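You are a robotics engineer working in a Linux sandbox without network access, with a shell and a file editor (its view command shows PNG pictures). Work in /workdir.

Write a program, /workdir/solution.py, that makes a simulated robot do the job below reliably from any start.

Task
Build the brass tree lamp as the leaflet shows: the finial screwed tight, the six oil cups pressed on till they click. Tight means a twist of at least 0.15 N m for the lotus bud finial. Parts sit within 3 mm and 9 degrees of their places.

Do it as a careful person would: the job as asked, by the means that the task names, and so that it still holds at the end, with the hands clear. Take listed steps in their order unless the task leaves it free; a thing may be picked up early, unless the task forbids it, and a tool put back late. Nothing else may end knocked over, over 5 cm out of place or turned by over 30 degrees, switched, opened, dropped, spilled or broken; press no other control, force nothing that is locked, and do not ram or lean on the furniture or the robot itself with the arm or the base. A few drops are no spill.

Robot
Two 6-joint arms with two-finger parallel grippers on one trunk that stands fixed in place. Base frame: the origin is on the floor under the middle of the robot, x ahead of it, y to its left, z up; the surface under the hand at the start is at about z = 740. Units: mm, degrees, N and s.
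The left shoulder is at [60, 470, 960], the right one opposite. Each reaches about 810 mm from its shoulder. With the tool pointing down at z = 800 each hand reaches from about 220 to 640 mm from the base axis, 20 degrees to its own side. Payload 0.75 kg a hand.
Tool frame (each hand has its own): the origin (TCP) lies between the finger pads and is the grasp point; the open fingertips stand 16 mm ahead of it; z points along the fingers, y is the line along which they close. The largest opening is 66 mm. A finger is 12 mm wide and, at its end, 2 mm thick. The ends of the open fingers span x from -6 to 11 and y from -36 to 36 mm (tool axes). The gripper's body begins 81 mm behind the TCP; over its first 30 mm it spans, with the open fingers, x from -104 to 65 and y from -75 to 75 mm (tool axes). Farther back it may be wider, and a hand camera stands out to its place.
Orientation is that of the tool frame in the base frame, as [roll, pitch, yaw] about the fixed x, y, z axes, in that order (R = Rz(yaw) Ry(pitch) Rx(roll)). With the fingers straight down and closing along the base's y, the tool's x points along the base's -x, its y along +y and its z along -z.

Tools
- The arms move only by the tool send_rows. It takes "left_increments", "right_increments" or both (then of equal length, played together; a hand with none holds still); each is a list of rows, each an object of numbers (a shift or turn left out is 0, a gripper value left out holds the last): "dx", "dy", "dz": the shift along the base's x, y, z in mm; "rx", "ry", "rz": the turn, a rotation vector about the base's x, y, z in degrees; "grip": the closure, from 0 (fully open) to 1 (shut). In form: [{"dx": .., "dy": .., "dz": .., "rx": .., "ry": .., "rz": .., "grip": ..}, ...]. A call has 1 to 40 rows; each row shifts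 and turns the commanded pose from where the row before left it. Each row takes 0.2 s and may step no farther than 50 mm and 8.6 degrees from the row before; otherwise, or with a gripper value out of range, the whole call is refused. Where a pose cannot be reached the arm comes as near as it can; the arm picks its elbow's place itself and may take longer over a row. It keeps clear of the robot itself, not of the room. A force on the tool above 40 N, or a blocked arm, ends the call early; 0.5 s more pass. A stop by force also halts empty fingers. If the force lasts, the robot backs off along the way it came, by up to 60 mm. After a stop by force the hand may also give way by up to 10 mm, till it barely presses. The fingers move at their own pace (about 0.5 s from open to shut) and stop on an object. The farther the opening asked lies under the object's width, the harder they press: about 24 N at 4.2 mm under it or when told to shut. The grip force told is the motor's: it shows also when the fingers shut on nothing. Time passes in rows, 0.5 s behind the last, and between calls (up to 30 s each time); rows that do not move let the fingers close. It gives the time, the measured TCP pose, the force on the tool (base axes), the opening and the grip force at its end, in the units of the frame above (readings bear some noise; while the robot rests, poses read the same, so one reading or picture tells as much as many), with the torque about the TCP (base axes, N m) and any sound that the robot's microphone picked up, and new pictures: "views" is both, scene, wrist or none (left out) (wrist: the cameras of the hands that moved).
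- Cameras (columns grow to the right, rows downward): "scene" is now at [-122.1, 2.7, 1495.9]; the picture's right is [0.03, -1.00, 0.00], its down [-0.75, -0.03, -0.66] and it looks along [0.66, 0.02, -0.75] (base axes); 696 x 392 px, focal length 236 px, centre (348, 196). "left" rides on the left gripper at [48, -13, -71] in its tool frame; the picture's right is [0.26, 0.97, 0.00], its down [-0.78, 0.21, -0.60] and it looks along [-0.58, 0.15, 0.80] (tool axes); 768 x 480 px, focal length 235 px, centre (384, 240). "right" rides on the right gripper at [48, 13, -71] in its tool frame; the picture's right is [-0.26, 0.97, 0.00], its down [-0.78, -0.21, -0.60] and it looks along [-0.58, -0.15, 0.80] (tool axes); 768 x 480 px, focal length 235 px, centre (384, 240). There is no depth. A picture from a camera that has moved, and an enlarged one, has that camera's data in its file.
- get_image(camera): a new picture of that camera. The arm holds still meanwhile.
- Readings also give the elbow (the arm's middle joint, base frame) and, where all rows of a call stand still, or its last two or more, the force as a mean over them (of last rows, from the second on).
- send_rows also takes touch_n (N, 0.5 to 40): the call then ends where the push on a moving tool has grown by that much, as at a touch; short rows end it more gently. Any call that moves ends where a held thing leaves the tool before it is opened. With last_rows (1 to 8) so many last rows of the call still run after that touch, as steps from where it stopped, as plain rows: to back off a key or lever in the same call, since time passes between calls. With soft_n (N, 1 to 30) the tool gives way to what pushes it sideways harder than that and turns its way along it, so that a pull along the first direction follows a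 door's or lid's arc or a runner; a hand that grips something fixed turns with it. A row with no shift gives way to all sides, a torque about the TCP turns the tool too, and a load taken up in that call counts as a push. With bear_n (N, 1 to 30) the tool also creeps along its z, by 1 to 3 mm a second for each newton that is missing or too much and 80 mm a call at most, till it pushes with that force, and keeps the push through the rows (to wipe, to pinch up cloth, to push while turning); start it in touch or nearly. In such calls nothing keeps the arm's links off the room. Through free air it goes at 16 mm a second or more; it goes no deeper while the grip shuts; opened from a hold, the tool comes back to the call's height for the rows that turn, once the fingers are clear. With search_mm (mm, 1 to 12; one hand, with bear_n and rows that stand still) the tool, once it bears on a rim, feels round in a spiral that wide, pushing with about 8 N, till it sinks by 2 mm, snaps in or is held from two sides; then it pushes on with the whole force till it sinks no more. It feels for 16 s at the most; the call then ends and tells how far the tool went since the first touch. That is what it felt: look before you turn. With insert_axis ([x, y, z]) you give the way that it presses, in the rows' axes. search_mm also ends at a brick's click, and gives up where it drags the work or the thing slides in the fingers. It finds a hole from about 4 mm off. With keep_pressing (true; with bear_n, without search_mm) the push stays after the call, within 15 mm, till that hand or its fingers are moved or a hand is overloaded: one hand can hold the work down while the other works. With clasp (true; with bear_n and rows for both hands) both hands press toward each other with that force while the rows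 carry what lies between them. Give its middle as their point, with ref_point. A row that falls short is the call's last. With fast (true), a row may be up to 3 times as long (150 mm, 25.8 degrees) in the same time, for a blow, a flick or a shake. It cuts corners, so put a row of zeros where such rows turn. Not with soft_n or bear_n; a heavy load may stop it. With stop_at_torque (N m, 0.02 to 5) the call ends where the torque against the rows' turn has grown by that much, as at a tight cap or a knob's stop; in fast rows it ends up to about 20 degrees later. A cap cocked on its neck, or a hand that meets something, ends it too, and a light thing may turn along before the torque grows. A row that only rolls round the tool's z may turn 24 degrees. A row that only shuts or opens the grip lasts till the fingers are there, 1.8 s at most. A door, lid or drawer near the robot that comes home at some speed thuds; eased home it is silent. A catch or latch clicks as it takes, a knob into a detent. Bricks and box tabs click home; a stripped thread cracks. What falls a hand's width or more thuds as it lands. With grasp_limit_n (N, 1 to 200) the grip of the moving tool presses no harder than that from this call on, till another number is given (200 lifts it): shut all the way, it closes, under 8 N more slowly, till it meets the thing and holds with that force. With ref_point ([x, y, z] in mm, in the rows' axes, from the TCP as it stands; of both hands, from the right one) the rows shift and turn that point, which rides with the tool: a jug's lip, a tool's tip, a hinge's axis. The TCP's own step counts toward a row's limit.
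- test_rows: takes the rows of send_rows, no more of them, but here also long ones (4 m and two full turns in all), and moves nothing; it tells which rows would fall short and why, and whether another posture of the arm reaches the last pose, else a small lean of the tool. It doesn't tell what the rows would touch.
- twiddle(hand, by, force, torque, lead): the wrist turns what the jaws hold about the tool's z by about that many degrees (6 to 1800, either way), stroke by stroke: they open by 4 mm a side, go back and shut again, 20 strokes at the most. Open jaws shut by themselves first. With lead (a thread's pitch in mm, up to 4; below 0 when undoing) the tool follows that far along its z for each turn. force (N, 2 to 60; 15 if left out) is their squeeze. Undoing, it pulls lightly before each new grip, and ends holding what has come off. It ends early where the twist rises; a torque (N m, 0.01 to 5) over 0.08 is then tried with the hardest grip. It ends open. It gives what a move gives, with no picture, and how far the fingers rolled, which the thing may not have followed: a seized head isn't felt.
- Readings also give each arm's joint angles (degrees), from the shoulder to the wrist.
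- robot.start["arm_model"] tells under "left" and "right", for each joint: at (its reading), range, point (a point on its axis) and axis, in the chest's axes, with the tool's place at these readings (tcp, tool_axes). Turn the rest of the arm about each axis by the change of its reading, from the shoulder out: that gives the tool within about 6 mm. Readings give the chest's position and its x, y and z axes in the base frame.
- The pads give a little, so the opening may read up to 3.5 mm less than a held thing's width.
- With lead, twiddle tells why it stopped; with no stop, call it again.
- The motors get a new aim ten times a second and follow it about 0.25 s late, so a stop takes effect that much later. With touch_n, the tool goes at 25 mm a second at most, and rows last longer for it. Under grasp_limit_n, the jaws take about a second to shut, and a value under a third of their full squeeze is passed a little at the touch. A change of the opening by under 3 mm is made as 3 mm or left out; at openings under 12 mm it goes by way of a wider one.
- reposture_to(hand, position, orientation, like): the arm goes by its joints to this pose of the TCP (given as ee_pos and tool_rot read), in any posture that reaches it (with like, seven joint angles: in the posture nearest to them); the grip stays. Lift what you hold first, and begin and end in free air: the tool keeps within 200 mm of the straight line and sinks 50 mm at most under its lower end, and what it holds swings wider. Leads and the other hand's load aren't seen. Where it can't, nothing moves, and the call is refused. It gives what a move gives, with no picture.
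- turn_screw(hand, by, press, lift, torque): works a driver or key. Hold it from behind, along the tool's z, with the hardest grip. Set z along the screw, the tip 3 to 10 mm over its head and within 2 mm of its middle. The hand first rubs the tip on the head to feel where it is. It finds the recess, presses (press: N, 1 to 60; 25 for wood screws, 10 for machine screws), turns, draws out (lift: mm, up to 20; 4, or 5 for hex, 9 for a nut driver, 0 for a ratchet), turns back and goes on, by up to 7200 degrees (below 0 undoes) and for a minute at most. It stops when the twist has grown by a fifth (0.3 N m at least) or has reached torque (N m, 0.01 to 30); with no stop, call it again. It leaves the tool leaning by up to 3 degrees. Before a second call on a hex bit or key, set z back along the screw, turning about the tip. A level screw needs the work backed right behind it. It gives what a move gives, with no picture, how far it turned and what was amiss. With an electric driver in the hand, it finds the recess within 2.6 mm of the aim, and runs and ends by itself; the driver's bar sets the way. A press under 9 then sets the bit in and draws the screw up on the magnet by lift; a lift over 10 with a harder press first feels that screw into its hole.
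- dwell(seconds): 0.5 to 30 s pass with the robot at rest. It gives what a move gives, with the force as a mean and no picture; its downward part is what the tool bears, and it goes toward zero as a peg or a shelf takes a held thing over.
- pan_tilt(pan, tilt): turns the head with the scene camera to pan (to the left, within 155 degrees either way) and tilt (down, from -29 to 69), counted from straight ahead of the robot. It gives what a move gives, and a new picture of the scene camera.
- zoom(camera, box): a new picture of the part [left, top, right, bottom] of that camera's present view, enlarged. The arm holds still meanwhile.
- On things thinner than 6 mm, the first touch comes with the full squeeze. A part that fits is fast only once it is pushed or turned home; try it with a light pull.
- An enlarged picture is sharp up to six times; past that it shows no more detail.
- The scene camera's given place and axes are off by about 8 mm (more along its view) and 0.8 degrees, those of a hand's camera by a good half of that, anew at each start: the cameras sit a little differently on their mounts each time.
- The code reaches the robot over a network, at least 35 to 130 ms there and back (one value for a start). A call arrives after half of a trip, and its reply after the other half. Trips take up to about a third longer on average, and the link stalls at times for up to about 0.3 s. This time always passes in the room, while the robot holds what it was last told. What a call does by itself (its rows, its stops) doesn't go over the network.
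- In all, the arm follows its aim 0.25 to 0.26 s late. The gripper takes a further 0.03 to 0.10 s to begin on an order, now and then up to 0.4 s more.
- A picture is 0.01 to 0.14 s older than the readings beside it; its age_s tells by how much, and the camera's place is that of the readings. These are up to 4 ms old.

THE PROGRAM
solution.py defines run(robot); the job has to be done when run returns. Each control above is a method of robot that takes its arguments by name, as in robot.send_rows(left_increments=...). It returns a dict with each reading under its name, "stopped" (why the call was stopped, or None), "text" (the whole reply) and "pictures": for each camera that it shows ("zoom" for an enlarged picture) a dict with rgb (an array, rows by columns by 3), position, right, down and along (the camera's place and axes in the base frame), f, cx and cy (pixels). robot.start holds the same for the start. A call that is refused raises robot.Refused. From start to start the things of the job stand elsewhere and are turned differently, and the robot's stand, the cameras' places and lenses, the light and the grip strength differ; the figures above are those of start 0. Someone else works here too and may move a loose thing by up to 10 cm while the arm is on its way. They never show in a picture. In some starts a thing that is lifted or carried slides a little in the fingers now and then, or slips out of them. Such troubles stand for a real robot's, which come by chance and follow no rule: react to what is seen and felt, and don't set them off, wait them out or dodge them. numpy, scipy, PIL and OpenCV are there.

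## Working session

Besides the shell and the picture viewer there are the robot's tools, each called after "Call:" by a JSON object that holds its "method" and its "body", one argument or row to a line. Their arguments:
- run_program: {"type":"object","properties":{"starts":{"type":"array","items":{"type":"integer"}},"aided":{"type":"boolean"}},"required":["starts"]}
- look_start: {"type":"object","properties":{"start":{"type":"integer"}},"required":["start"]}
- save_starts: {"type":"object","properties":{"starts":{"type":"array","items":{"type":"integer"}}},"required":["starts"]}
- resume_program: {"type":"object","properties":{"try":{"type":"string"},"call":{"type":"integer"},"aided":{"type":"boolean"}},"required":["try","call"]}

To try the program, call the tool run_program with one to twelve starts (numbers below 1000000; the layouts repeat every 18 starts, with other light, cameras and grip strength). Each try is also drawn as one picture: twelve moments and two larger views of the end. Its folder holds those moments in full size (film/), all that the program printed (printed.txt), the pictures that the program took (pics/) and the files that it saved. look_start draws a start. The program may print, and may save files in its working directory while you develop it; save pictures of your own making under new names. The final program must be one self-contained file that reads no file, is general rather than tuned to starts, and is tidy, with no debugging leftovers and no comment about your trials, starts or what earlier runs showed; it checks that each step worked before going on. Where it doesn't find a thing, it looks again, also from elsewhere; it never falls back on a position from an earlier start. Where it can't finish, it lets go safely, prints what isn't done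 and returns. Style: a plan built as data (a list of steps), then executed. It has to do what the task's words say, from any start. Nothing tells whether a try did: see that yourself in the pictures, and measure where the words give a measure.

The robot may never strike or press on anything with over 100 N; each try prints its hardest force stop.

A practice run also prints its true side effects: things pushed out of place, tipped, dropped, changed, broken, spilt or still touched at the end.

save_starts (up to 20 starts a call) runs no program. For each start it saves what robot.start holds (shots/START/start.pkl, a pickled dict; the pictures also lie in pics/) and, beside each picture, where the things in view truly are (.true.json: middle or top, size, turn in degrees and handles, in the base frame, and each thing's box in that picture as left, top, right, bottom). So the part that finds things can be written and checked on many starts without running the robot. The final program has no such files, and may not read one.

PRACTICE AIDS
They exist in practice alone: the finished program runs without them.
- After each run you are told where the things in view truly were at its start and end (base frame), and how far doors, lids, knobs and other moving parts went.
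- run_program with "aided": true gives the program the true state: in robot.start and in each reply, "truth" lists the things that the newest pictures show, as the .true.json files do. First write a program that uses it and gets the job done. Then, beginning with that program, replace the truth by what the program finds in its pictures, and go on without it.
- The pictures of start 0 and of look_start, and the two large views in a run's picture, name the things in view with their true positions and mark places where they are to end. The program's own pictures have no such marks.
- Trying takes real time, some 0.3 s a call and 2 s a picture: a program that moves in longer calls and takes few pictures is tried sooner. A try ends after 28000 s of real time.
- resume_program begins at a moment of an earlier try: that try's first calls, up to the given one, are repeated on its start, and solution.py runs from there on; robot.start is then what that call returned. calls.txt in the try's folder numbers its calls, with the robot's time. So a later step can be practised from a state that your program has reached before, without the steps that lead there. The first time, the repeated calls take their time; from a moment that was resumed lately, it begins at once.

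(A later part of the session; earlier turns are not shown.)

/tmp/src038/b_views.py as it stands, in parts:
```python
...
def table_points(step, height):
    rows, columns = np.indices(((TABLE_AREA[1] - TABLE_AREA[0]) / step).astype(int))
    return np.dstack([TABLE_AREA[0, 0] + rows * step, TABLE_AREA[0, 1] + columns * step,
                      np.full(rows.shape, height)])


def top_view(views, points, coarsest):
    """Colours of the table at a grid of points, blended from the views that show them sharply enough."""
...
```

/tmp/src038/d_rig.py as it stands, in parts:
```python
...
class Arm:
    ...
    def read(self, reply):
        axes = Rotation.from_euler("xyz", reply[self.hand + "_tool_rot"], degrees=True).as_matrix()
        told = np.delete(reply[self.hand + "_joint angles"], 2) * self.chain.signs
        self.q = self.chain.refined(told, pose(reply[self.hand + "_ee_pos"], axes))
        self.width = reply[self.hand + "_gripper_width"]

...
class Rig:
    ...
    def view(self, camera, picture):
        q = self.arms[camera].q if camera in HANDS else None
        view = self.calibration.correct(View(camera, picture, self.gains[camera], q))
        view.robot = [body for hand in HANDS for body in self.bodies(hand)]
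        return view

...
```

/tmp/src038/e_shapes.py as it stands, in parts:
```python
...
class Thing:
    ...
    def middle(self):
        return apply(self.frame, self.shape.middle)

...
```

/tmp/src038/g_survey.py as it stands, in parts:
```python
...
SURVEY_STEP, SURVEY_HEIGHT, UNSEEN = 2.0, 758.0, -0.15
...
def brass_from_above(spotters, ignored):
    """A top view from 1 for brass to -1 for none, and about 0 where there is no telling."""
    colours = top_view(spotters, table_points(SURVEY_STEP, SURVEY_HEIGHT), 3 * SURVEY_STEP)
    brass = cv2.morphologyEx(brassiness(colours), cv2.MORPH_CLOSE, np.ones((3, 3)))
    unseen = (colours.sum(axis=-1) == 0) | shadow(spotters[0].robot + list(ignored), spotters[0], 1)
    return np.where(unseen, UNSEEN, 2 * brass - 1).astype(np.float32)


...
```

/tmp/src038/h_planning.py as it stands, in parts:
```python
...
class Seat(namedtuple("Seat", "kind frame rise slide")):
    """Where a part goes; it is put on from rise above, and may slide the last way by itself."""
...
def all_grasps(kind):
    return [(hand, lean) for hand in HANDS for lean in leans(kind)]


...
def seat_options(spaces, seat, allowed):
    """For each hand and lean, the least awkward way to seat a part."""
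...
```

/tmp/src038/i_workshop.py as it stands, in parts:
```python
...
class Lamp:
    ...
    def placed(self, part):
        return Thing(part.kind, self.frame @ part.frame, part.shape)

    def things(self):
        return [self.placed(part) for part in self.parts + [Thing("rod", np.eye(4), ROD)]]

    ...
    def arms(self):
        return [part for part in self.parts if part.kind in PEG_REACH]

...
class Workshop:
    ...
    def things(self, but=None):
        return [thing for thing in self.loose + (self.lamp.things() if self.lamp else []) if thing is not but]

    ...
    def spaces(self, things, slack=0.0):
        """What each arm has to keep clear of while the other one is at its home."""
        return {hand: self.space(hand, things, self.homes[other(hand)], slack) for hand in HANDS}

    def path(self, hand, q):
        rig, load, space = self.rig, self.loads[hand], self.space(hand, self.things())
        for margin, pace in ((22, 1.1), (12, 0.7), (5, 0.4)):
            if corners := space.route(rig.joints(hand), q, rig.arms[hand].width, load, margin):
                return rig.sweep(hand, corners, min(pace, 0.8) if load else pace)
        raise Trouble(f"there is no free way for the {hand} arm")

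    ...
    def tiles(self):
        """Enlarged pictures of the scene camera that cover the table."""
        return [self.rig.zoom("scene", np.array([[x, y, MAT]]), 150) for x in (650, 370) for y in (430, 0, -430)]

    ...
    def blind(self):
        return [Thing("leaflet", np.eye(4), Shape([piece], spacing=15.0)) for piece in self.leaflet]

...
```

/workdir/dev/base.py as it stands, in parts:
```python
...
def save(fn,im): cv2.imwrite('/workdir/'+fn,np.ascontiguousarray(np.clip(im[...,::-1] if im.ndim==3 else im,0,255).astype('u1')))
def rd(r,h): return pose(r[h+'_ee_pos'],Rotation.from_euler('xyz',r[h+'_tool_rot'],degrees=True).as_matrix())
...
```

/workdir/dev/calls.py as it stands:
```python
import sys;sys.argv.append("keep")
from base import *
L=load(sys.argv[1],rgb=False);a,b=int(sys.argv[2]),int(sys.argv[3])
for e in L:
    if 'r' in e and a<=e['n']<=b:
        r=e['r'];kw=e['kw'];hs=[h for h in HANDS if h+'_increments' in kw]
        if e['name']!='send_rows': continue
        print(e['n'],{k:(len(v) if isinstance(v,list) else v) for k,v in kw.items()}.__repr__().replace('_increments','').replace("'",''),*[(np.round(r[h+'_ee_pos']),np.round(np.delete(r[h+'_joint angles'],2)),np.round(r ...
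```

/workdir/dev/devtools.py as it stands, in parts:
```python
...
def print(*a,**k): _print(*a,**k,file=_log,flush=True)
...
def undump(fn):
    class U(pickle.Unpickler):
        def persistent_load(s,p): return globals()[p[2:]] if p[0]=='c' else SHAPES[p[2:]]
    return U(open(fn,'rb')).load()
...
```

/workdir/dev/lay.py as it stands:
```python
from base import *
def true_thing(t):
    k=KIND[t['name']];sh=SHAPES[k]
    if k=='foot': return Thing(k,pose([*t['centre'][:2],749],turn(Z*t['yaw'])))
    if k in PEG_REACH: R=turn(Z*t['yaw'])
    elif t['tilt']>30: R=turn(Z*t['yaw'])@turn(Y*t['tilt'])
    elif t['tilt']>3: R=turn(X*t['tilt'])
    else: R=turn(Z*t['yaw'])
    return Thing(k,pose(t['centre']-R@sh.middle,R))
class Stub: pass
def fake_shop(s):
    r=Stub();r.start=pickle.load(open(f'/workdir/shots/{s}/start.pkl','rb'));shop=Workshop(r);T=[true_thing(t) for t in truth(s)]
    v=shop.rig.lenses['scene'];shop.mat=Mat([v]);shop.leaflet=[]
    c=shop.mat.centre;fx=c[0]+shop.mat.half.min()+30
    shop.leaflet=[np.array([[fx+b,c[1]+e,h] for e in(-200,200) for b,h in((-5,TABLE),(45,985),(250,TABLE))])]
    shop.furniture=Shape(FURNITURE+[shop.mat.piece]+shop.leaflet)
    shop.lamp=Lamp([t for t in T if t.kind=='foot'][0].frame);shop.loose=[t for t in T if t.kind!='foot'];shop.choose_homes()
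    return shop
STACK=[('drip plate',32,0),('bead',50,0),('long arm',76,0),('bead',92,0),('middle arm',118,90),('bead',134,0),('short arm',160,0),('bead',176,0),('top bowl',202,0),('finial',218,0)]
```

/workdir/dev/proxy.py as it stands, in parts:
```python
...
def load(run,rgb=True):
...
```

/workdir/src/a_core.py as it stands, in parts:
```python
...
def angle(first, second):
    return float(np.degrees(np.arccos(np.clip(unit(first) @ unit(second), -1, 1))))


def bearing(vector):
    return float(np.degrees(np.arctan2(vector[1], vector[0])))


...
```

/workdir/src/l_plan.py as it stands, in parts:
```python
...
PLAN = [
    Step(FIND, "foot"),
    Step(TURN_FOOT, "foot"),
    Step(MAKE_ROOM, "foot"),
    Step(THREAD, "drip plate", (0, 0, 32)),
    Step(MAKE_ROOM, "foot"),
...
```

```bash
cd /workdir; for s in 54 55 49 71 64 38 39 40 44 906; do echo "== $s"; grep -h "^Trouble\|^While\|^GAVE\|^END\|^CRASH\|twists\|  drag\|wiggle\|  room\|  turn\|rolled\|Error" runs/038_start$s/log.txt | cut -c1-200; done
```

```text
== 54
  turn 0
  room short arm [560. 113. 761.] [550. 460. 762.]
Trouble (put the drip plate on the rod at (0, 0, 32)): stopped in row 6 (right hand): the held thing left the tool; the commanded pose is now the measured one
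   wiggle middle arm 1.0 7.992326205275049
   wiggle finial 1.0 6.003891670273333
  twists 0.03 [0.11 0.25 0.22]
END call 1135 cpu 222
== 55
  turn 22
   wiggle middle arm 1.0 9.034711865415147
   wiggle bead 1.0 7.266092903626372
   wiggle short arm 1.0 10.170161746817143
Trouble (put the top bowl on the rod at (0, 0, 202)): what was taken for a top bowl looks different from close by
  twists 0.05 [0.19 0.18 0.3  0.13 0.18 0.26]
Trouble (set a cup on its peg at (103.5, 0, 92)): the cup is not where it was
Trouble (set a cup on its peg at (103.5, 0, 92)): stopped in row 1 (right hand): the held thing left the tool; the commanded pose is now the measured one
Trouble (set a cup on its peg at (-103.5, 0, 92)): no cup can be brought to its place
Trouble (set a cup on its peg at (-103.5, 0, 92)): no cup can be brought to its place
Trouble (set a cup on its peg at (-103.5, 0, 92)): no cup can be brought to its place
Trouble (set a cup on its peg at (-103.5, 0, 92)): no cup can be brought to its place
Trouble (set a cup on its peg at (-103.5, 0, 92)): no cup can be brought to its place
Trouble (set a cup on its peg at (-103.5, 0, 92)): no cup can be brought to its place
GAVE UP
== 49
  turn 0
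Trouble (put the bead on the rod at (0, 0, 50)): the bead is not where it was
Trouble (put the bead on the rod at (0, 0, 92)): what was taken for a bead looks different from close by
   wiggle finial 1.0 8.448105364634557
  twists 0.04 [0.16 0.16 0.18 0.2  0.16 0.23]
END call 1210 cpu 224
== 71
  turn -22
  room short arm [645. -51. 762.] None
  drag right (array([ 643.16, -106.11,  764.71]), array([ -41.41, -154.55,    0.  ]), 0)
  room short arm [ 605. -204.  762.] [370.  25. 762.]
Trouble (put the long arm on the rod at (0, 0, 76)): stopped in row 1 (right hand): the held thing left the tool; the commanded pose is now the measured one
  twists 0.07 [0.23 0.24]
Trouble (set a cup on its peg at (103.5, 0, 92)): the cup is not where it was
END call 1192 cpu 191
== 64
  turn 0
   wiggle short arm 1.0 8.830322605319793
   wiggle top bowl 1.0 7.723240206132459
   wiggle finial 1.0 6.728660633996697
  twists 0.06 [0.22 0.18 0.2  0.2 ]
END call 1185 cpu 212
== 38
  turn -12
  twists 0.08 [0.12 0.12 0.18 0.26 0.28]
END call 1089 cpu 194
== 39
  turn -12
Trouble (put the bead on the rod at (0, 0, 50)): stopped in row 5 (left hand): the held thing left the tool; the commanded pose is now the measured one
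   wiggle middle arm 1.0 7.636884950193121
   wiggle bead 1.0 7.438920195936703
   wiggle short arm 1.0 8.40593255101578
Trouble (put the bead on the rod at (0, 0, 176)): no bead is to be seen
Trouble (put the bead on the rod at (0, 0, 176)): no bead is to be seen
Trouble (put the bead on the rod at (0, 0, 176)): no bead is to be seen
Trouble (put the bead on the rod at (0, 0, 176)): no bead is to be seen
Trouble (put the bead on the rod at (0, 0, 176)): no bead is to be seen
Trouble (put the bead on the rod at (0, 0, 176)): no bead is to be seen
GAVE UP
== 40
  turn -12
   wiggle middle arm 1.0 8.388671529298108
   wiggle top bowl 1.0 7.442154367865896
  twists 0.04 [0.11 0.15 0.22 0.22]
END call 1121 cpu 192
== 44
  turn -12
   wiggle long arm 1.0 8.099571401590083
   wiggle top bowl 1.0 6.774295784974697
   wiggle finial 1.0 6.149001469513109
  twists 0.04 [0.13 0.28 0.33]
END call 1105 cpu 191
== 906
  rolled [('short arm', array([451., 260., 762.]), 26)]
  rolled [('middle arm', array([506., 140., 762.]), 0)]
  rolled [('long arm', array([475.,  64., 762.]), 0)]
  turn 0
   wiggle long arm 1.0 8.610561839333968
   wiggle long arm 1.0 7.463712354020913
   wiggle bead 1.0 7.504352374215614
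Trouble (put the middle arm on the rod at (0, 0, 118)): the middle arm is not where it was
Trouble (put the short arm on the rod at (0, 0, 160)): what was taken for a short arm looks different from close by
   wiggle short arm 1.0 9.812953130933238
  twists 0.06 [0.2  0.2  0.14 0.14 0.26 0.14 0.22]
Trouble (set a cup on its peg at (0, 79.5, 134)): stopped in row 5 (right hand): the held thing left the tool; the commanded pose is now the measured one
END call 1311 cpu 205
```

```bash
cd /workdir; grep -n "^STEP" runs/038_start39/log.txt | head -8; ./tr 038_start39 5 6 170 | head -60; python3 dev/calls.py 038_start39 95 125 | cut -c1-150
```

```text
1:STEP 0 find the foot and the parts at (0, 0, 0) call 0 cpu 1
28:STEP 1 turn the foot within reach at (0, 0, 0) call 24 cpu 28
46:STEP 2 make room round the foot at (0, 0, 0) call 44 cpu 39
47:STEP 3 put the drip plate on the rod at (0, 0, 32) call 50 cpu 50
88:STEP 4 make room round the foot at (0, 0, 0) call 101 cpu 55
89:STEP 5 put the bead on the rod at (0, 0, 50) call 107 cpu 66
155:STEP 6 put the long arm on the rod at (0, 0, 76) call 184 cpu 77
196:STEP 7 put the bead on the rod at (0, 0, 92) call 230 cpu 82
STEP 5 put the bead on the rod at (0, 0, 50) call 107 cpu 66
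 choose bead [276. 310. 761.] {'l-40': ((1.8), (4.8), 90), 'l-30': ((1.4), (5.0), 90), 'l-20': ((1.4), (6.1), 105), 'l20': ((2.7), (5.1), 105), 'l30': ((2.9), (4.1), 75),
 slide [ 1. 0.5 -0.2] [-0.2 -0.1 -0.1] {'rest': 2} 
 closely bead ['left', 'right', 'scene'] [276.1 309.5 761.5] [-0.1 -0. 0.3] 2.0 0.75 [322.] 1789
 slide [ 1.3 1.8 -1.2] [ 0.1 -0.6 -0.1] {'rest': 2} 
 closely bead ['left', 'right', 'scene'] [275.5 308.9 761.8] [-0.6 -0.6 0.3] 2.8 0.77 [307.] 1710
 slide [ 1.2 0.4 -0.7] [-0.2 -0.2 0.4] {'rest': 2} 
 slide [-0.1 -0.1 -0.9] [-0. -0.1 -0.1] {'rest': 2} 
 gripped 24.3 [-0.12 -0.47 -0.03]
 slide [ 0.2 -1.1 -1.4] [-0.2 -0.3 0.3] {'rest': 0} 
Trouble (put the bead on the rod at (0, 0, 50)): stopped in row 5 (left hand): the held thing left the tool; the commanded pose is now the measured one
 lamp [455.27 22.79 750.85] 74.5 3 0 [286.] [411.] [ 0.2 0.1 0.1 0. 0. -0. 0.8 0. -0.7 -0.5 -0.5 -0. ]
rod [('left', (77.5), (9.3), (0.7)), ('right', (73.0), (4.2), (-0.3)), ('scene', (75.0), (9.9), (0.2))]
 lamp [455.17 22.74 750.83] 74.5 3 3 [299.] [409.] [-0.1 -0. -0. 0. 0. -0. 0.8 -0. -0.5 -0.5 -0.3 -0.1]
 placed bead 0.31 [247.] [-0.2 0.2 0.7 0. 0. 0. ]
 bare 3.66 score -0.06
 choose bead [579. 343. 762.] {'l-40': ((1.6), (4.8), 90), 'l-30': ((1.7), (5.0), 90), 'l-20': ((1.7), (6.1), 105), 'l20': ((1.6), (5.1), 105), 'l30': ((1.9), (4.1), 75),
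 slide [ 1.3 2.6 -0.9] [ 0. -0.4 0. ] {'rest': 2} ud, thud, thud, thud
 closely bead ['left', 'right', 'scene'] [578.8 344. 762. ] [-0. 0.6 -0.2] 2.6 0.75 [283.] 1543
 slide [ 2.5 -0.5 0.3] [ 0.4 -0. 0.2] {'rest': 2} ud, thud, thud, thud
 closely bead ['left', 'right', 'scene'] [579.3 342.9 761.7] [ 0.5 -1.1 -0.3] 0.0 0.76 [256.] 1411
 slide [ 2.9 0. -1.6] [ 0.2 -0.3 0.3] {'rest': 2} ud, thud, thud, thud
 slide [ 1.1 -0.4 -0.5] [ 0.2 -0.1 0.2] {'rest': 2} ud, thud, thud, thud
 slide [0.9 0.1 0. ] [-0.1 -0.4 -0.4] {'rest': 2} ud, thud, thud, thud
 gripped 26.1 [ 0.48 -1.18 -0.22]
 slide [ 1.4 -0.9 -0.9] [-0.1 -0.4 -0.1] {'rest': 0} ud, thud, thud, thud
 slide [ 0.5 -0.3 -1.4] [-0.2 -0.2 -0.4] {} ud, thud, thud, thud
 slide [-1.8 -1.2 0.4] [ 0.1 -0. -0.1] {'rest': 2} ud, thud, thud, thud
 slide [ 0.8 -1.1 1.2] [-0.1 -0.3 -0. ] {'rest': 2} ud, thud, thud, thud
 find bead 0.81 [122.] [-0.4 -1. 0.2 -1. 0.3 -0. ]
rod [('left', (74.5), (3.4), (0.2)), ('right', (74.5), (12.5), (-0.5)), ('scene', (74.5), (13.1), (0.3))]
 lamp [455.35 22.26 750.83] 74.5 3 3 [ 0. 116.] [ 0. 128.] [ 0.2 -0.5 0. 0. -0. 0. -0.1 -0.1 0. -0.2 0.1 0. -0.1 0.2 -0.4 -1.4 -0.8 0.1]
 load bead 0.81 [0.3 0.6 1. 0. 0. 0. 0.4 0.5 0.4 1. 0.5 0.5]
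 slide [ 0.1 -0.4 -1.9] [0.1 0.1 0.3] {'rest': 2} ud, thud, thud, thud
 slide [ 0.8 -0.6 -0.7] [ 0.2 -0.2 0.2] {'rest': 2} ud, thud, thud, thud
 slide [-0.1 -0.1 -0.3] [ 0. -0. -0.2] {'rest': 2} ud, thud, thud, thud
 find bead 0.81 [129.] [-0.2 0.3 0.3 0.5 -0. 0. ]
rod [('left', (74.5), (2.6), (0.0)), ('right', (74.5), (12.3), (0.0)), ('scene', (74.5), (13.3), (0.8))]
 lamp [455.39 22.42 750.9 ] 74.5 3 3 [ 27. 116.] [ 45. 130.] [ 0. 0.2 0.1 -0. -0. 0. -0.1 -0. 0. 0.1 0.1 0. -0.1 0.3 -0.3 -1.5 -0.6 0.1]
 load bead 0.8 [0.3 0.6 0.7 0. 0. 0. 0.4 0.5 0.3 1. 0.5 0.5]
 slide [-0.2 -0.5 1.3] [ 0.1 -0. 0. ] {'rest': 2} ud, thud, thud, thud
 slide [0.5 0.6 0. ] [ 0.1 -0.2 -0. ] {'rest': 2} ud, thud, thud, thud
 slide [0.4 0.3 0.1] [-0.1 -0.1 -0. ] {'rest': 2} ud, thud, thud, thud
 slide [ 0. -0.1 -0.7] [-0.1 0.1 -0.2] {'touching': True, 'rest': 2} ud, thud, thud, thud
 slide [-0.3 0.5 -1.7] [ 0. 0.2 -0.1] {'touching': True, 'rest': 2} ud, thud, thud, thud
 slide [ 0.1 0.1 -0.9] [ 0.2 0.3 -0. ] {'touching': True, 'rest': 2} ud, thud, thud, thud
 slide [-0.4 0.3 -0.5] [ 0.2 0.2 -0.1] {'touching': True, 'rest': 2} ud, thud, thud, thud
 slide [ 0.2 -0.5 -0.7] [ 0.2 0.3 -0.3] {'touching': True, 'rest': 2} ud, thud, thud, thud
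 slide [-0.6 -0.3 -1. ] [ 0.2 0.4 -0.5] {'touching': True, 'rest': 2} ud, thud, thud, thud
 slide [-0. -0.7 -1.2] [-0.1 0.4 -0.2] {'touching': True, 'rest': 2} ud, thud, thud, thud
 slide [-1. 0.4 0. ] [0. 0.5 0.1] {} ud, thud, thud, thud
 lamp [455.14 22.55 750.84] 74.5 3 0 [294.] [410.] [-0.2 0.1 -0.1 0. 0. 0. 0.7 -0.2 -0.6 -0.4 -0.8 -0.1]
rod [('left', (78.0), (9.7), (1.0)), ('right', (73.5), (4.5), (-0.4)), ('scene', (74.5), (9.2), (0.4))]
 lamp [455.2 22.63 750.82] 74.5 3 3 [303.] [408.] [ 0.1 0.1 -0. 0. 0. 0. 0.9 0. -0.5 -0.6 -0.4 -0.1]
 placed bead 0.49 [248.] [ 0.5 -0.2 -1.2 -0. -0.1 0. ]
 bare 0.74 score 0.42
95 {right: 2} (array([459.,  21., 820.]), array([  38.,   52.,   74.,   81.,   44., -111.]), array([-3., -2.,  1.]), 41.4)  
96 {right: 5} (array([463., -22., 834.]), array([  34.,   46.,   82.,   82.,   47., -116.]), array([ 4.,  3., -3.]), 41.4)  
97 {right: 12} (array([ 353., -218., 1045.]), array([ 31., -13., 115.,  26.,  50., -43.]), array([4., 2., 0.]), 41.4)  
98 {right: 2} (array([ 352., -218., 1044.]), array([ 31., -13., 115.,  26.,  50., -44.]), array([2., 2., 0.]), 65.4)  
114 {left: 16} (array([299., 329., 819.]), array([   3.,   33.,  117.,   40.,   81., -159.]), array([-2., -0.,  1.]), 65.7)  
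115 {left: 2} (array([300., 329., 819.]), array([   3.,   33.,  117.,   40.,   81., -159.]), array([-2.,  0.,  2.]), 42.9)  
116 {left: 3} (array([303., 329., 821.]), array([   3.,   33.,  116.,   40.,   82., -159.]), array([ 0., -1., -0.]), 42.9)  
120 {left: 7} (array([292., 320., 786.]), array([   4.,   40.,  117.,   44.,   79., -165.]), array([1., 1., 1.]), 42.9)  
124 {left: 4} (array([288., 314., 777.]), array([   4.,   42.,  117.,   45.,   78., -167.]), array([1., 0., 1.]), 42.9)  
125 {left: 3} (array([285., 311., 771.]), array([   5.,   43.,  117.,   46.,   77., -168.]), array([2., 2., 7.]), 42.9)  
```

View /workdir/runs/038_start39/film.png

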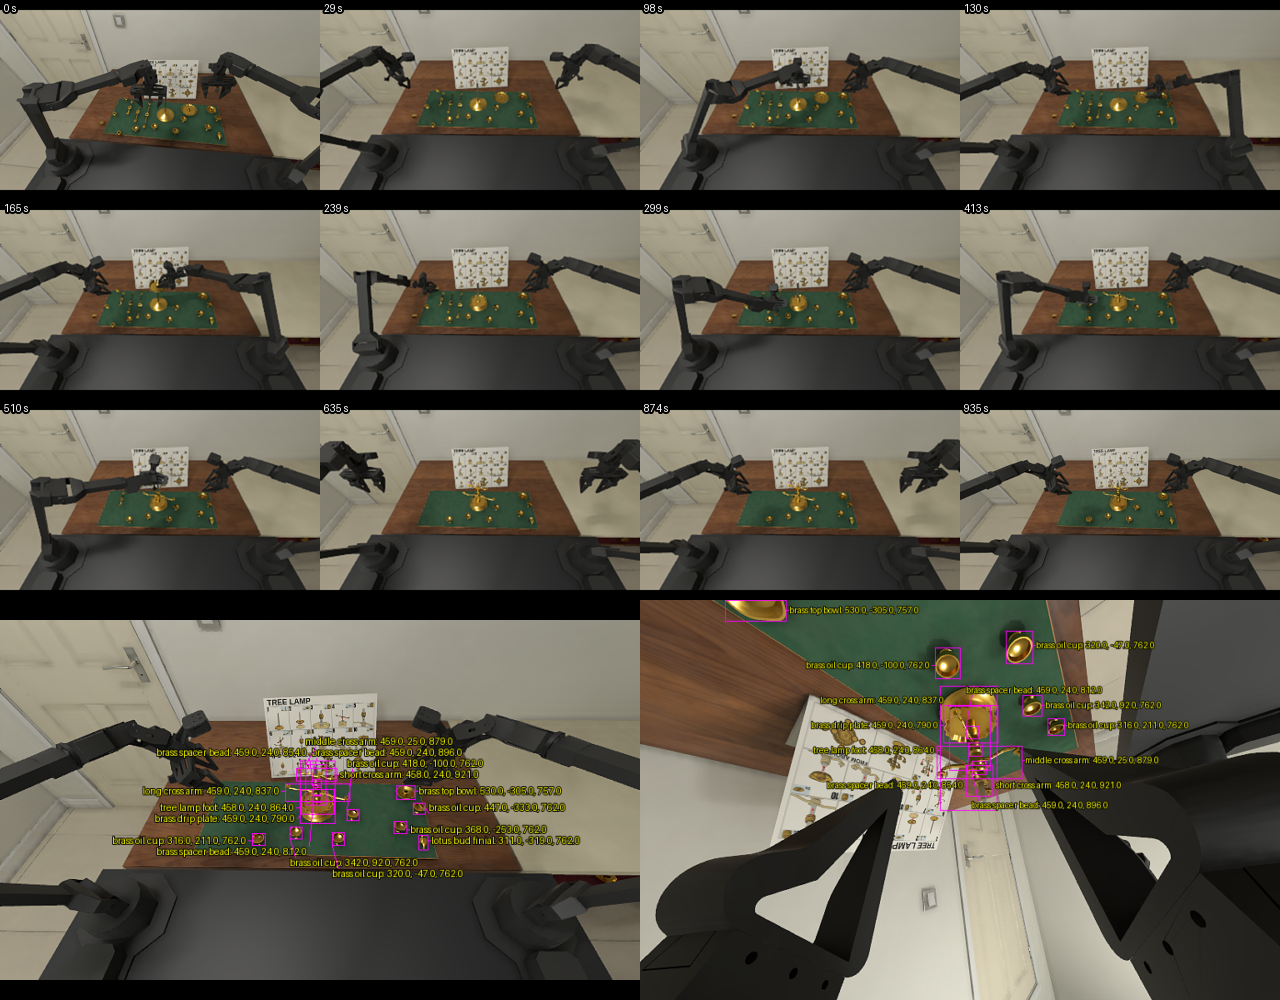

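```bash
cd /workdir/dev; export OMP_NUM_THREADS=1; cat > t66.py <<'E'
from base import *
for d in sorted(glob.glob('/workdir/runs/03[5-9]_*')+glob.glob('/workdir/runs/04*')):
    run=os.path.basename(d)
    if not os.path.exists(d+'/log.pkl'): continue
    L=[e for e in load(run,rgb=False) if 'r' in e and 'left_ee_pos' in e['r']]
    for i,e in enumerate(L):
        s=e['r'].get('stopped')
        if s and 'held thing' in s:
            h='left' if 'left hand' in s else 'right'
            print(run,e['n'],s[:30])
            for f in L[i-3:i+2]: print('     ',f['n'],f['name'],len(f['kw'].get(h+'_increments',[])),f['r']['time_s'],f['r'][h+'_ee_pos'],round(angle(rd(f['r'],h)[:3,2],-Z)),f['r'][h+'_gripper_width'],f['r'][h+'_gripper_force'],f['r'].get('heard'))
E
python3 t66.py
```

```text
037_start32 364 stopped in row 6 (left hand): 
      361 send_rows 3 502.7 [589.6, 113.0, 770.1] 43 42.0 0.0 None
      362 send_rows 2 503.9 [590.6, 112.8, 770.5] 43 23.2 33.1 None
      363 send_rows 4 505.2 [589.7, 113.7, 786.2] 43 23.2 33.0 None
      364 send_rows 6 507.5 [572.4, 110.6, 832.9] 43 0.0 23.7 None
      365 send_rows 22 512.6 [398.5, 93.1, 1051.5] 31 0.0 23.7 None
037_start33 1064 stopped in row 5 (right hand):
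      1061 send_rows 3 1455.9 [367.8, -335.4, 773.9] 59 52.8 0.1 None
      1062 send_rows 2 1457.5 [367.8, -335.7, 773.8] 59 35.9 26.1 None
      1063 send_rows 4 1458.9 [366.8, -335.5, 792.5] 59 35.9 25.6 None
      1064 send_rows 5 1460.3 [359.9, -313.0, 831.9] 59 0.0 20.2 None
      1065 send_rows 29 1466.8 [397.4, -229.5, 1055.1] 37 0.0 20.6 None
037_start46 399 stopped in row 6 (right hand):
      396 send_rows 3 515.1 [372.1, 136.9, 767.1] 40 41.5 0.2 None
      397 send_rows 2 516.3 [372.4, 137.3, 767.2] 40 23.3 33.4 None
      398 send_rows 4 517.7 [370.6, 136.6, 780.5] 39 23.3 33.3 None
      399 send_rows 6 520.0 [363.6, 121.7, 828.2] 40 0.0 22.7 None
      400 send_rows 25 525.9 [347.6, -272.5, 1062.2] 38 0.0 22.3 None
038_start39 128 stopped in row 5 (left hand): 
      125 send_rows 3 208.7 [284.7, 311.1, 770.6] 64 42.9 0.0 None
      126 send_rows 2 209.9 [285.0, 310.9, 770.5] 64 24.3 32.5 None
      127 send_rows 4 211.3 [285.0, 310.3, 790.3] 64 23.1 33.3 None
      128 send_rows 5 212.8 [301.2, 329.5, 830.0] 64 0.0 26.5 None
      129 send_rows 16 216.7 [342.9, 265.0, 1051.7] 36 0.0 25.7 thud, thud, thud, thud
038_start54 84 stopped in row 6 (right hand):
      81 send_rows 3 166.5 [532.5, -65.1, 775.8] 62 41.9 0.1 None
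      82 send_rows 2 167.7 [530.9, -65.3, 776.0] 62 21.8 33.4 None
      83 send_rows 4 169.2 [530.4, -66.0, 790.0] 62 21.8 33.3 None
      84 send_rows 6 171.5 [531.6, -89.1, 836.3] 62 0.0 25.7 None
      85 send_rows 11 174.4 [386.0, -110.6, 1059.5] 38 0.0 25.4 None
038_start55 1053 stopped in row 1 (right hand):
      1050 send_rows 3 1620.0 [593.6, -336.6, 779.1] 10 53.0 0.0 None
      1051 send_rows 2 1621.2 [593.6, -337.0, 779.2] 10 36.0 33.1 None
      1052 send_rows 4 1622.7 [592.0, -337.2, 797.1] 9 36.0 32.7 None
      1053 send_rows 5 1624.0 [591.9, -337.6, 807.9] 10 0.0 25.2 None
      1054 send_rows 13 1627.5 [403.3, -195.4, 1052.1] 35 0.0 26.2 None
038_start71 258 stopped in row 1 (right hand):
      255 send_rows 3 390.6 [370.4, 103.3, 781.1] 42 42.0 0.1 None
      256 send_rows 2 391.9 [370.7, 103.3, 781.1] 42 23.4 33.2 None
      257 send_rows 4 393.3 [370.9, 101.9, 801.2] 42 24.3 0.1 None
      258 send_rows 5 394.6 [370.7, 101.6, 804.7] 42 0.0 24.0 None
      259 send_rows 24 400.3 [453.7, -287.9, 1054.9] 33 0.0 23.7 None
038_start906 1141 stopped in row 5 (right hand):
      1138 send_rows 3 1594.8 [331.5, -277.5, 778.9] 41 52.9 0.0 None
      1139 send_rows 2 1596.5 [331.2, -277.1, 778.6] 42 37.1 29.7 None
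      1140 send_rows 4 1597.8 [331.2, -276.4, 798.3] 42 37.1 30.1 None
      1141 send_rows 5 1599.3 [348.8, -272.5, 841.6] 42 0.0 23.7 None
      1142 send_rows 18 1603.6 [406.2, -326.0, 1047.1] 35 0.0 23.1 None
```

```bash
cd /workdir; ./tr 038_start55 23 26 150 | grep -v "slide\|rod \[" | head -90; cd dev; cat > t67.py <<'E'
from sim import *
shop=undump('038_start55',25);st=PLAN[25]
print(shop.lamp.frame.round(2),[(t.kind,t.middle.round(),round(t.tilt)) for t in shop.loose])
print([(t.kind,t.middle.round(),round(bearing(t.frame[:3,0]))) for t in shop.lamp.things()])
peg=shop.lamp.placed(shop.lamp.peg(st.place));seat=Seat('cup',peg.frame,9,0)
print(peg.frame[:3,3],{k:round(v.cost,1) for k,v in seat_options(shop.spaces(shop.lamp.things()),seat,all_grasps('cup')).items()})
E
python3 t67.py
```

```text
STEP 23 set a cup on its peg at (103.5, 0, 92) call 1009 cpu 159
 choose cup [ 542. -262. 762.] {}
 choose cup [ 601. -337. 762.] {}
 relay cup [ 542. -262. 762.] right 2.8 [385. -50. 763.] 0 0
 closely cup ['left', 'right', 'scene'] [ 542.3 -262. 761.7] [0. 0. 0.] 0.0 0.0 [296.] 0
Trouble (set a cup on its peg at (103.5, 0, 92)): the cup is not where it was
 placed cup 0.14 [274.] [ 0.1 0.2 -1. -0. -0. -0.1]
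 lamp [529.6 42.54 749.36] 112.0 3 0 [213.] [287.] [-0.3 -0.3 -0.1 -0. -0. -0. 0.4 0.5 0.7 -0.3 -0.8 0.5]
 lamp [529.55 42.55 749.24] 112.0 3 0 [220.] [288.] [-0. 0. -0.1 -0. -0. -0. 0.3 0.4 0.6 -0.3 -0.9 0.4]
 arms [110.0, -160.9, 108.5] [127. 149. 134.] [169. 194. 156.] [-0.2 -0.1 -0.2 0. 0. -0. -0.4 0.1 -0.1 0. -0.2 -0. -0.4 0.5 -0.3 -0.1 -0. -0. 0.2 -0.3
748 ('cup', ([242., 4., 754.]), 0, (0.15), ([93.]))
495 ('cup', ([ 248., -465., 756.]), 69, (0.43), ([97.]))
 choose cup [ 601. -337. 762.] {}
 choose cup [ 248. -465. 756.] {}
 relay cup [ 601. -337. 762.] right 2.7 [370. -20. 763.] 0 0
 closely cup ['left', 'right', 'scene'] [ 600. -336.3 764.5] [-1. 0.7 2. ] 1.6 0.78 [323.] 2354
 closely cup ['left', 'right', 'scene'] [ 600.1 -336.8 763.7] [ 0.1 -0.5 -0.7] 1.6 0.84 [280.] 2219
 gripped 36.0 [0.01 0.37 0.11]
Trouble (set a cup on its peg at (103.5, 0, 92)): stopped in row 1 (right hand): the held thing left the tool; the commanded pose is now the measured 
 placed cup 0.14 [285.] [ 0. 0.2 -0.9 -0.1 -0. -0.1]
 lamp [529.73 42.73 749.36] 112.0 3 0 [215.] [290.] [ 0.2 0.2 0.1 -0. -0. 0. 0.1 0.5 0.5 -0.1 -0.8 0.5]
 lamp [529.75 42.76 749.45] 112.0 3 0 [219.] [289.] [ 0. 0. 0.1 -0. -0. 0. 0.2 0.5 0.5 -0.1 -0.7 0.6]
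 arms [110.0, -161.0, 108.4] [133. 151. 134.] [173. 197. 153.] [-0.1 -0.2 -0.2 0. 0. -0. -0.4 0.2 -0.2 0. -0.1 -0.1 -0.5 0.4 -0.2 -0.1 -0. -0.1 0.3 -0
621 ('cup', ([242., -7., 754.]), 0, (0.15), ([94.]))
458 ('cup', ([ 598., -338., 764.]), 7, (0.69), ([87.]))
 choose cup [ 598. -338. 764.] {}
 choose cup [ 248. -465. 756.] {}
 relay cup [ 598. -338. 764.] right 2.8 [385. -50. 763.] 0 0
 closely cup ['left', 'right', 'scene'] [ 598. -338. 763.8] [ 0.2 0.1 -0.4] 1.7 0.77 [318.] 2481
 closely cup ['left', 'right', 'scene'] [ 598.2 -338. 763.8] [0.1 0. 0. ] 1.9 0.78 [286.] 2372
 gripped 36.7 [-0.04 0.47 0.1 ]
 choose cup [385. -51. 763.] {'l-40': ((3.1), (0.9), 0), 'l-30': ((1.4), (1.1), 0), 'l-20': ((1.3), (2.1), 0), 'l20': ((0.8), (0.8), 0), 'l30': ((0.8)
 closely cup ['left', 'right', 'scene'] [385.7 -53.4 763.5] [ 1. -2.8 0.9] 0.1 0.81 [286.] 2984
 closely cup ['left', 'right', 'scene'] [386.1 -53.7 763. ] [ 0.4 -0.3 -0.5] 0.1 0.82 [206.] 1992
 gripped 35.5 [ 0.03 -0.02 0.63]
 find cup 0.84 [152.] [ 0.1 0.5 -1.3 -0.2 -0.1 -0. ]
 sight ['left', 'right', 'scene'] [ 55. 131.] [ 74. 141.] [-0.7 -1.2 -0.1 -0. 0. -0. 0.3 -0. -0.3 -0.1 -0.1 -0. ] [0.7 0.5 1. 0. 0. 0. 0.5 0.4 0.5 0.7
 find cup 0.81 [123.] [-0.1 -0. 0.2 -0.5 -0.5 0. ]
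 sight ['left', 'right', 'scene'] [ 44. 115.] [ 61. 124.] [-0.1 -0.2 -0.1 -0. -0. -0. 0.1 -0.1 -0.1 0.1 0.1 0. ] [0.6 0.4 0.8 0. 0. 0. 0.5 0.4 0.6 0.8
 peg 6 7.9
 peg 2 1.5
 placed cup 0.79 [171.] [-1. -0.8 0.4 -0.3 -0.1 0.2]
STEP 24 press the cup till it clicks at (103.5, 0, 92) call 1142 cpu 198
 press left 1.2585623407041788 80.0 [-17.28 58.21 62.44 -76.44 93.12 121.88]
 note (12, 0, ([-1. , 0.4, -0.5]), ([ 0. , -0.2, -0. ]), [3.3, -1.1, 8.9], '', None)
 note (20, 0, ([-0.9, 0.5, -0.9]), ([ 0.2, -0.1, 0.1]), [3.7, -0.3, 13.4], '', None)
 note (26, 0, ([-0.7, 0.9, -1.9]), ([ 0.2, -0.2, 0.3]), [3.0, -0.9, 17.0], 'snap', None)
 lamp [529.7 42.91 749.36] 112.0 3 0 [212.] [286.] [-0.1 0.1 -0.1 -0. -0. 0. 0.2 0.4 0.5 -0.2 -0.4 0.6]
 lamp [529.73 42.94 749.35] 112.0 3 0 [221.] [286.] [ 0. 0. -0. -0. -0. 0. 0.2 0.5 0.5 -0.2 -0.4 0.6]
 arms [110.2, -160.6, 108.7] [112. 148. 136.] [146. 195. 157.] [-0.2 -0.4 -0.2 0.1 0. 0.2 -0.4 0.3 -0.3 0.1 -0.2 0.4 -0.5 0.5 -0.4 -0.1 -0. 0.3 0.2 -0
 placed cup 0.75 [256.] [-0.4 0.3 -1.2 0.1 0.1 0.3]
STEP 25 set a cup on its peg at (-103.5, 0, 92) call 1156 cpu 200
 choose cup [ 248. -465. 756.] {}
Trouble (set a cup on its peg at (-103.5, 0, 92)): no cup can be brought to its place
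 placed cup 0.19 [219.] [-0.1 0.1 0. 0. -0. 0. ]
 lamp [529.75 42.95 749.27] 112.0 3 0 [217.] [289.] [ 0. 0. -0.1 0. -0. -0. 0.2 0.4 0.5 -0.2 -0.4 0.5]
 lamp [529.78 42.96 749.25] 112.0 3 0 [220.] [287.] [ 0. 0. -0. 0. -0. -0. 0.3 0.5 0.5 -0.2 -0.4 0.5]
 arms [110.3, -160.8, 108.6] [113. 145. 135.] [146. 188. 156.] [-0.2 -0.4 -0.1 0.1 0. 0.1 -0.5 0.2 -0.3 0. -0.1 -0.2 -0.5 0.5 -0.3 -0.1 -0. -0.1 0. -0
 choose cup [ 248. -465. 756.] {}
Trouble (set a cup on its peg at (-103.5, 0, 92)): no cup can be brought to its place
 placed cup 0.19 [218.] [-0. 0. -0. 0. -0.1 -0. ]
 lamp [529.72 42.7 749.37] 112.0 3 0 [209.] [283.] [-0.1 -0.3 0.1 0. -0. 0. 0.2 0.6 0.6 -0.2 -0.7 0.5]
 lamp [529.68 42.67 749.39] 112.0 3 0 [212.] [284.] [-0. -0. 0. 0. -0. 0. 0.2 0.5 0.6 -0.2 -0.7 0.5]
 arms [110.3, -160.6, 108.7] [116. 149. 132.] [147. 189. 153.] [-0.1 -0.3 -0.2 0.1 0. -0. -0.5 0.2 -0.1 0. -0.1 0.2 -0.4 0.5 -0.3 -0. -0. 0. 0.2 -0.3 
 choose cup [ 248. -465. 756.] {}
Trouble (set a cup on its peg at (-103.5, 0, 92)): no cup can be brought to its place
 placed cup 0.19 [217.] [-0. 0.1 0. 0. -0.1 -0. ]
 lamp [529.75 42.71 749.45] 112.0 3 0 [215.] [288.] [ 0.1 0. 0.1 -0. -0. -0. 0.3 0.7 0.7 -0.3 -0.7 0.7]
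 lamp [529.77 42.73 749.49] 112.0 3 0 [219.] [287.] [ 0. 0. 0. 0. -0. -0. 0.3 0.7 0.7 -0.3 -0.8 0.7]
 arms [110.2, -160.5, 108.7] [110. 151. 134.] [144. 193. 159.] [-0.2 -0.3 -0.2 0.1 0. -0.1 -0.5 0.2 -0.2 0. -0.2 0.1 -0.4 0.5 -0.5 0. 0. 0. 0.2 -0.4 0
 choose cup [ 248. -465. 756.] {}
Trouble (set a cup on its peg at (-103.5, 0, 92)): no cup can be brought to its place
 placed cup 0.19 [218.] [-0.1 0.2 -0. 0. -0.1 -0. ]
 lamp [529.75 42.77 749.41] 112.0 3 0 [212.] [285.] [-0. 0. -0.1 -0. -0. -0. 0.3 0.5 0.6 -0.2 -0.6 0.6]
 lamp [529.76 42.82 749.35] 112.0 3 0 [218.] [282.] [ 0. 0. -0.1 0. -0. -0. 0.2 0.4 0.5 -0.2 -0.7 0.6]
 arms [110.1, -160.7, 108.7] [113. 146. 136.] [144. 192. 159.] [-0.2 -0.3 -0.2 0.1 0. -0.1 -0.4 0.2 -0.3 0. -0.1 -0.2 -0.5 0.5 -0.3 -0. -0. 0. 0.1 -0.
 choose cup [ 248. -465. 756.] {}
Trouble (set a cup on its peg at (-103.5, 0, 92)): no cup can be brought to its place
 placed cup 0.19 [219.] [-0.2 0.2 0.1 0. -0. 0. ]
 lamp [529.8 42.87 749.31] 112.0 3 0 [211.] [283.] [ 0. 0.1 -0. -0. -0. -0. 0.3 0.5 0.7 -0.2 -0.6 0.6]
 lamp [529.85 42.87 749.32] 112.0 3 0 [218.] [285.] [ 0. 0. 0. -0. -0. -0. 0.3 0.5 0.7 -0.2 -0.6 0.6]
 arms [110.2, -160.6, 108.7] [113. 152. 132.] [146. 194. 155.] [-0.2 -0.3 -0.2 0.1 0. 0.1 -0.3 0.3 -0.2 0. -0.1 0.1 -0.5 0.5 -0.4 0. 0. -0. 0.2 -0.4 0
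 choose cup [ 248. -465. 756.] {}
Trouble (set a cup on its peg at (-103.5, 0, 92)): no cup can be brought to its place
 placed cup 0.19 [218.] [-0. 0.1 -0.1 0. -0.1 -0. ]
 lamp [529.78 42.98 749.28] 112.0 3 0 [210.] [280.] [-0.1 0.1 -0. -0. -0. -0. 0.2 0.4 0.5 -0.2 -0.4 0.6]
 lamp [529.8 42.97 749.24] 112.0 3 0 [217.] [282.] [ 0. -0. -0. -0. -0. -0. 0.2 0.4 0.5 -0.2 -0.5 0.6]
 arms [110.2, -160.5, 108.7] [110. 147. 135.] [143. 189. 161.] [-0.2 -0.4 -0.3 0.1 0. -0. -0.4 0.3 -0.2 0. -0.2 0.1 -0.5 0.5 -0.4 -0. -0. 0. 0.2 -0.6 
GAVE UP
[[ -0.37  -0.93   0.   529.73]
 [  0.93  -0.37   0.    42.94]
 [  0.     0.     1.   749.35]
 [  0.     0.     0.     1.  ]] [('cup', array([ 248., -465.,  756.]), 69)]
[('foot', array([530.,  43., 765.]), 112), ('drip plate', array([530.,  43., 790.]), 112), ('bead', array([530.,  43., 812.]), 112), ('long arm', array([530.,  43., 838.]), 110), ('bead', array([530.,  43., 854.]), 112), ('middle arm', array([530.,  43., 880.]), -161), ('bead', array([530.,  43., 896.]), 112), ('short arm', array([530.,  43., 922.]), 109), ('bead', array([530.,  43., 938.]), 112), ('top bowl', array([530.,  43., 959.]), 112), ('finial', array([530.,  43., 988.]), 112), ('cup', array([605.,  69., 897.]), 112), ('cup', array([512.,  96., 939.]), 112), ('cup', array([548., -10., 939.]), 112), ('cup', array([455.,  17., 897.]), 112), ('cup', array([494., 140., 855.]), 112), ('rod', array([530.,  43., 864.]), 112)]
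[565.47 -54.19 841.35] {('right', -40): np.float64(1.4), ('right', -30): np.float64(1.7), ('right', -20): np.float64(4.1), ('right', 30): np.float64(0.9), ('right', 40): np.float64(0.9), ('right', 50): np.float64(1.1), ('right', 60): np.float64(1.2), ('right', 70): np.float64(1.2), ('right', 80): np.float64(1.3), ('right', 90): np.float64(1.5), ('right', 100): np.float64(1.7)}
```

```bash
cd /workdir; python3 dev/calls.py 038_start55 1022 1040 | cut -c1-120; grep -n "TABLE_AREA" src/*.py | head -3; cd dev; cat > t68.py <<'E'
from lay import *
def tiles_at(run,n0,shop):
    rig=shop.rig;L=[e for e in load(run,rgb=False) if 'r' in e];tiles=[]
    for e in L[1:]:
        if 'left_ee_pos' in e['r']: [a.read(e['r']) for a in rig.arms.values()]
        for c,p in e['r']['pictures'].items():
            if e['n']>=n0 and c=='zoom' and e['kw']['camera']=='scene':
                p['rgb']=cv2.imread(p['file'])[...,::-1].copy();v=rig.view('scene',p);v.n=e['n'];tiles.append(v)
            elif tiles: tiles=[]
            if len(tiles)==6: return tiles
if __name__=='__main__':
  run='038_start55';shop=undump(run,23);tiles=tiles_at(run,1032,shop);print([v.n for v in tiles])
  top=top_view(tiles,table_points(1.0,SURVEY_HEIGHT),4);ev=brass_from_above(tiles,shop.blind())
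  save('m.png',np.vstack([top[::-1,::-1],cv2.resize(np.dstack([(ev+1)*127]*3),top.shape[1::-1])[::-1,::-1]]))
E
python3 t68.py
```

```text
1023 {right: 11} (array([ 394., -198., 1036.]), array([ 32.,  -3., 104.,  20.,  53., -42.]), array([3., 2., 1.]), 53.0) 
1024 {right: 2} (array([ 394., -198., 1036.]), array([ 32.,  -4., 105.,  20.,  52., -42.]), array([3., 3., 1.]), 66.0)  
1037 {right: 12} (array([ 590., -339.,  831.]), array([14., 42., 71., -0., 61., -2.]), array([-5., -1., -0.]), 66.0)  
1038 {right: 2} (array([ 590., -340.,  831.]), array([14., 42., 71., -0., 61., -2.]), array([-4., -1., -0.]), 53.0)  
1039 {right: 3} (array([ 592., -341.,  833.]), array([14., 42., 70., -1., 61., -2.]), array([-5., -1.,  0.]), 53.0)  
src/b_views.py:6:TABLE_AREA = np.array([[220.0, -620.0], [800.0, 620.0]])
src/b_views.py:70:    rows, columns = np.indices(((TABLE_AREA[1] - TABLE_AREA[0]) / step).astype(int))
src/b_views.py:71:    return np.dstack([TABLE_AREA[0, 0] + rows * step, TABLE_AREA[0, 1] + columns * step,
[1062, 1063, 1064, 1065, 1066, 1067]
```

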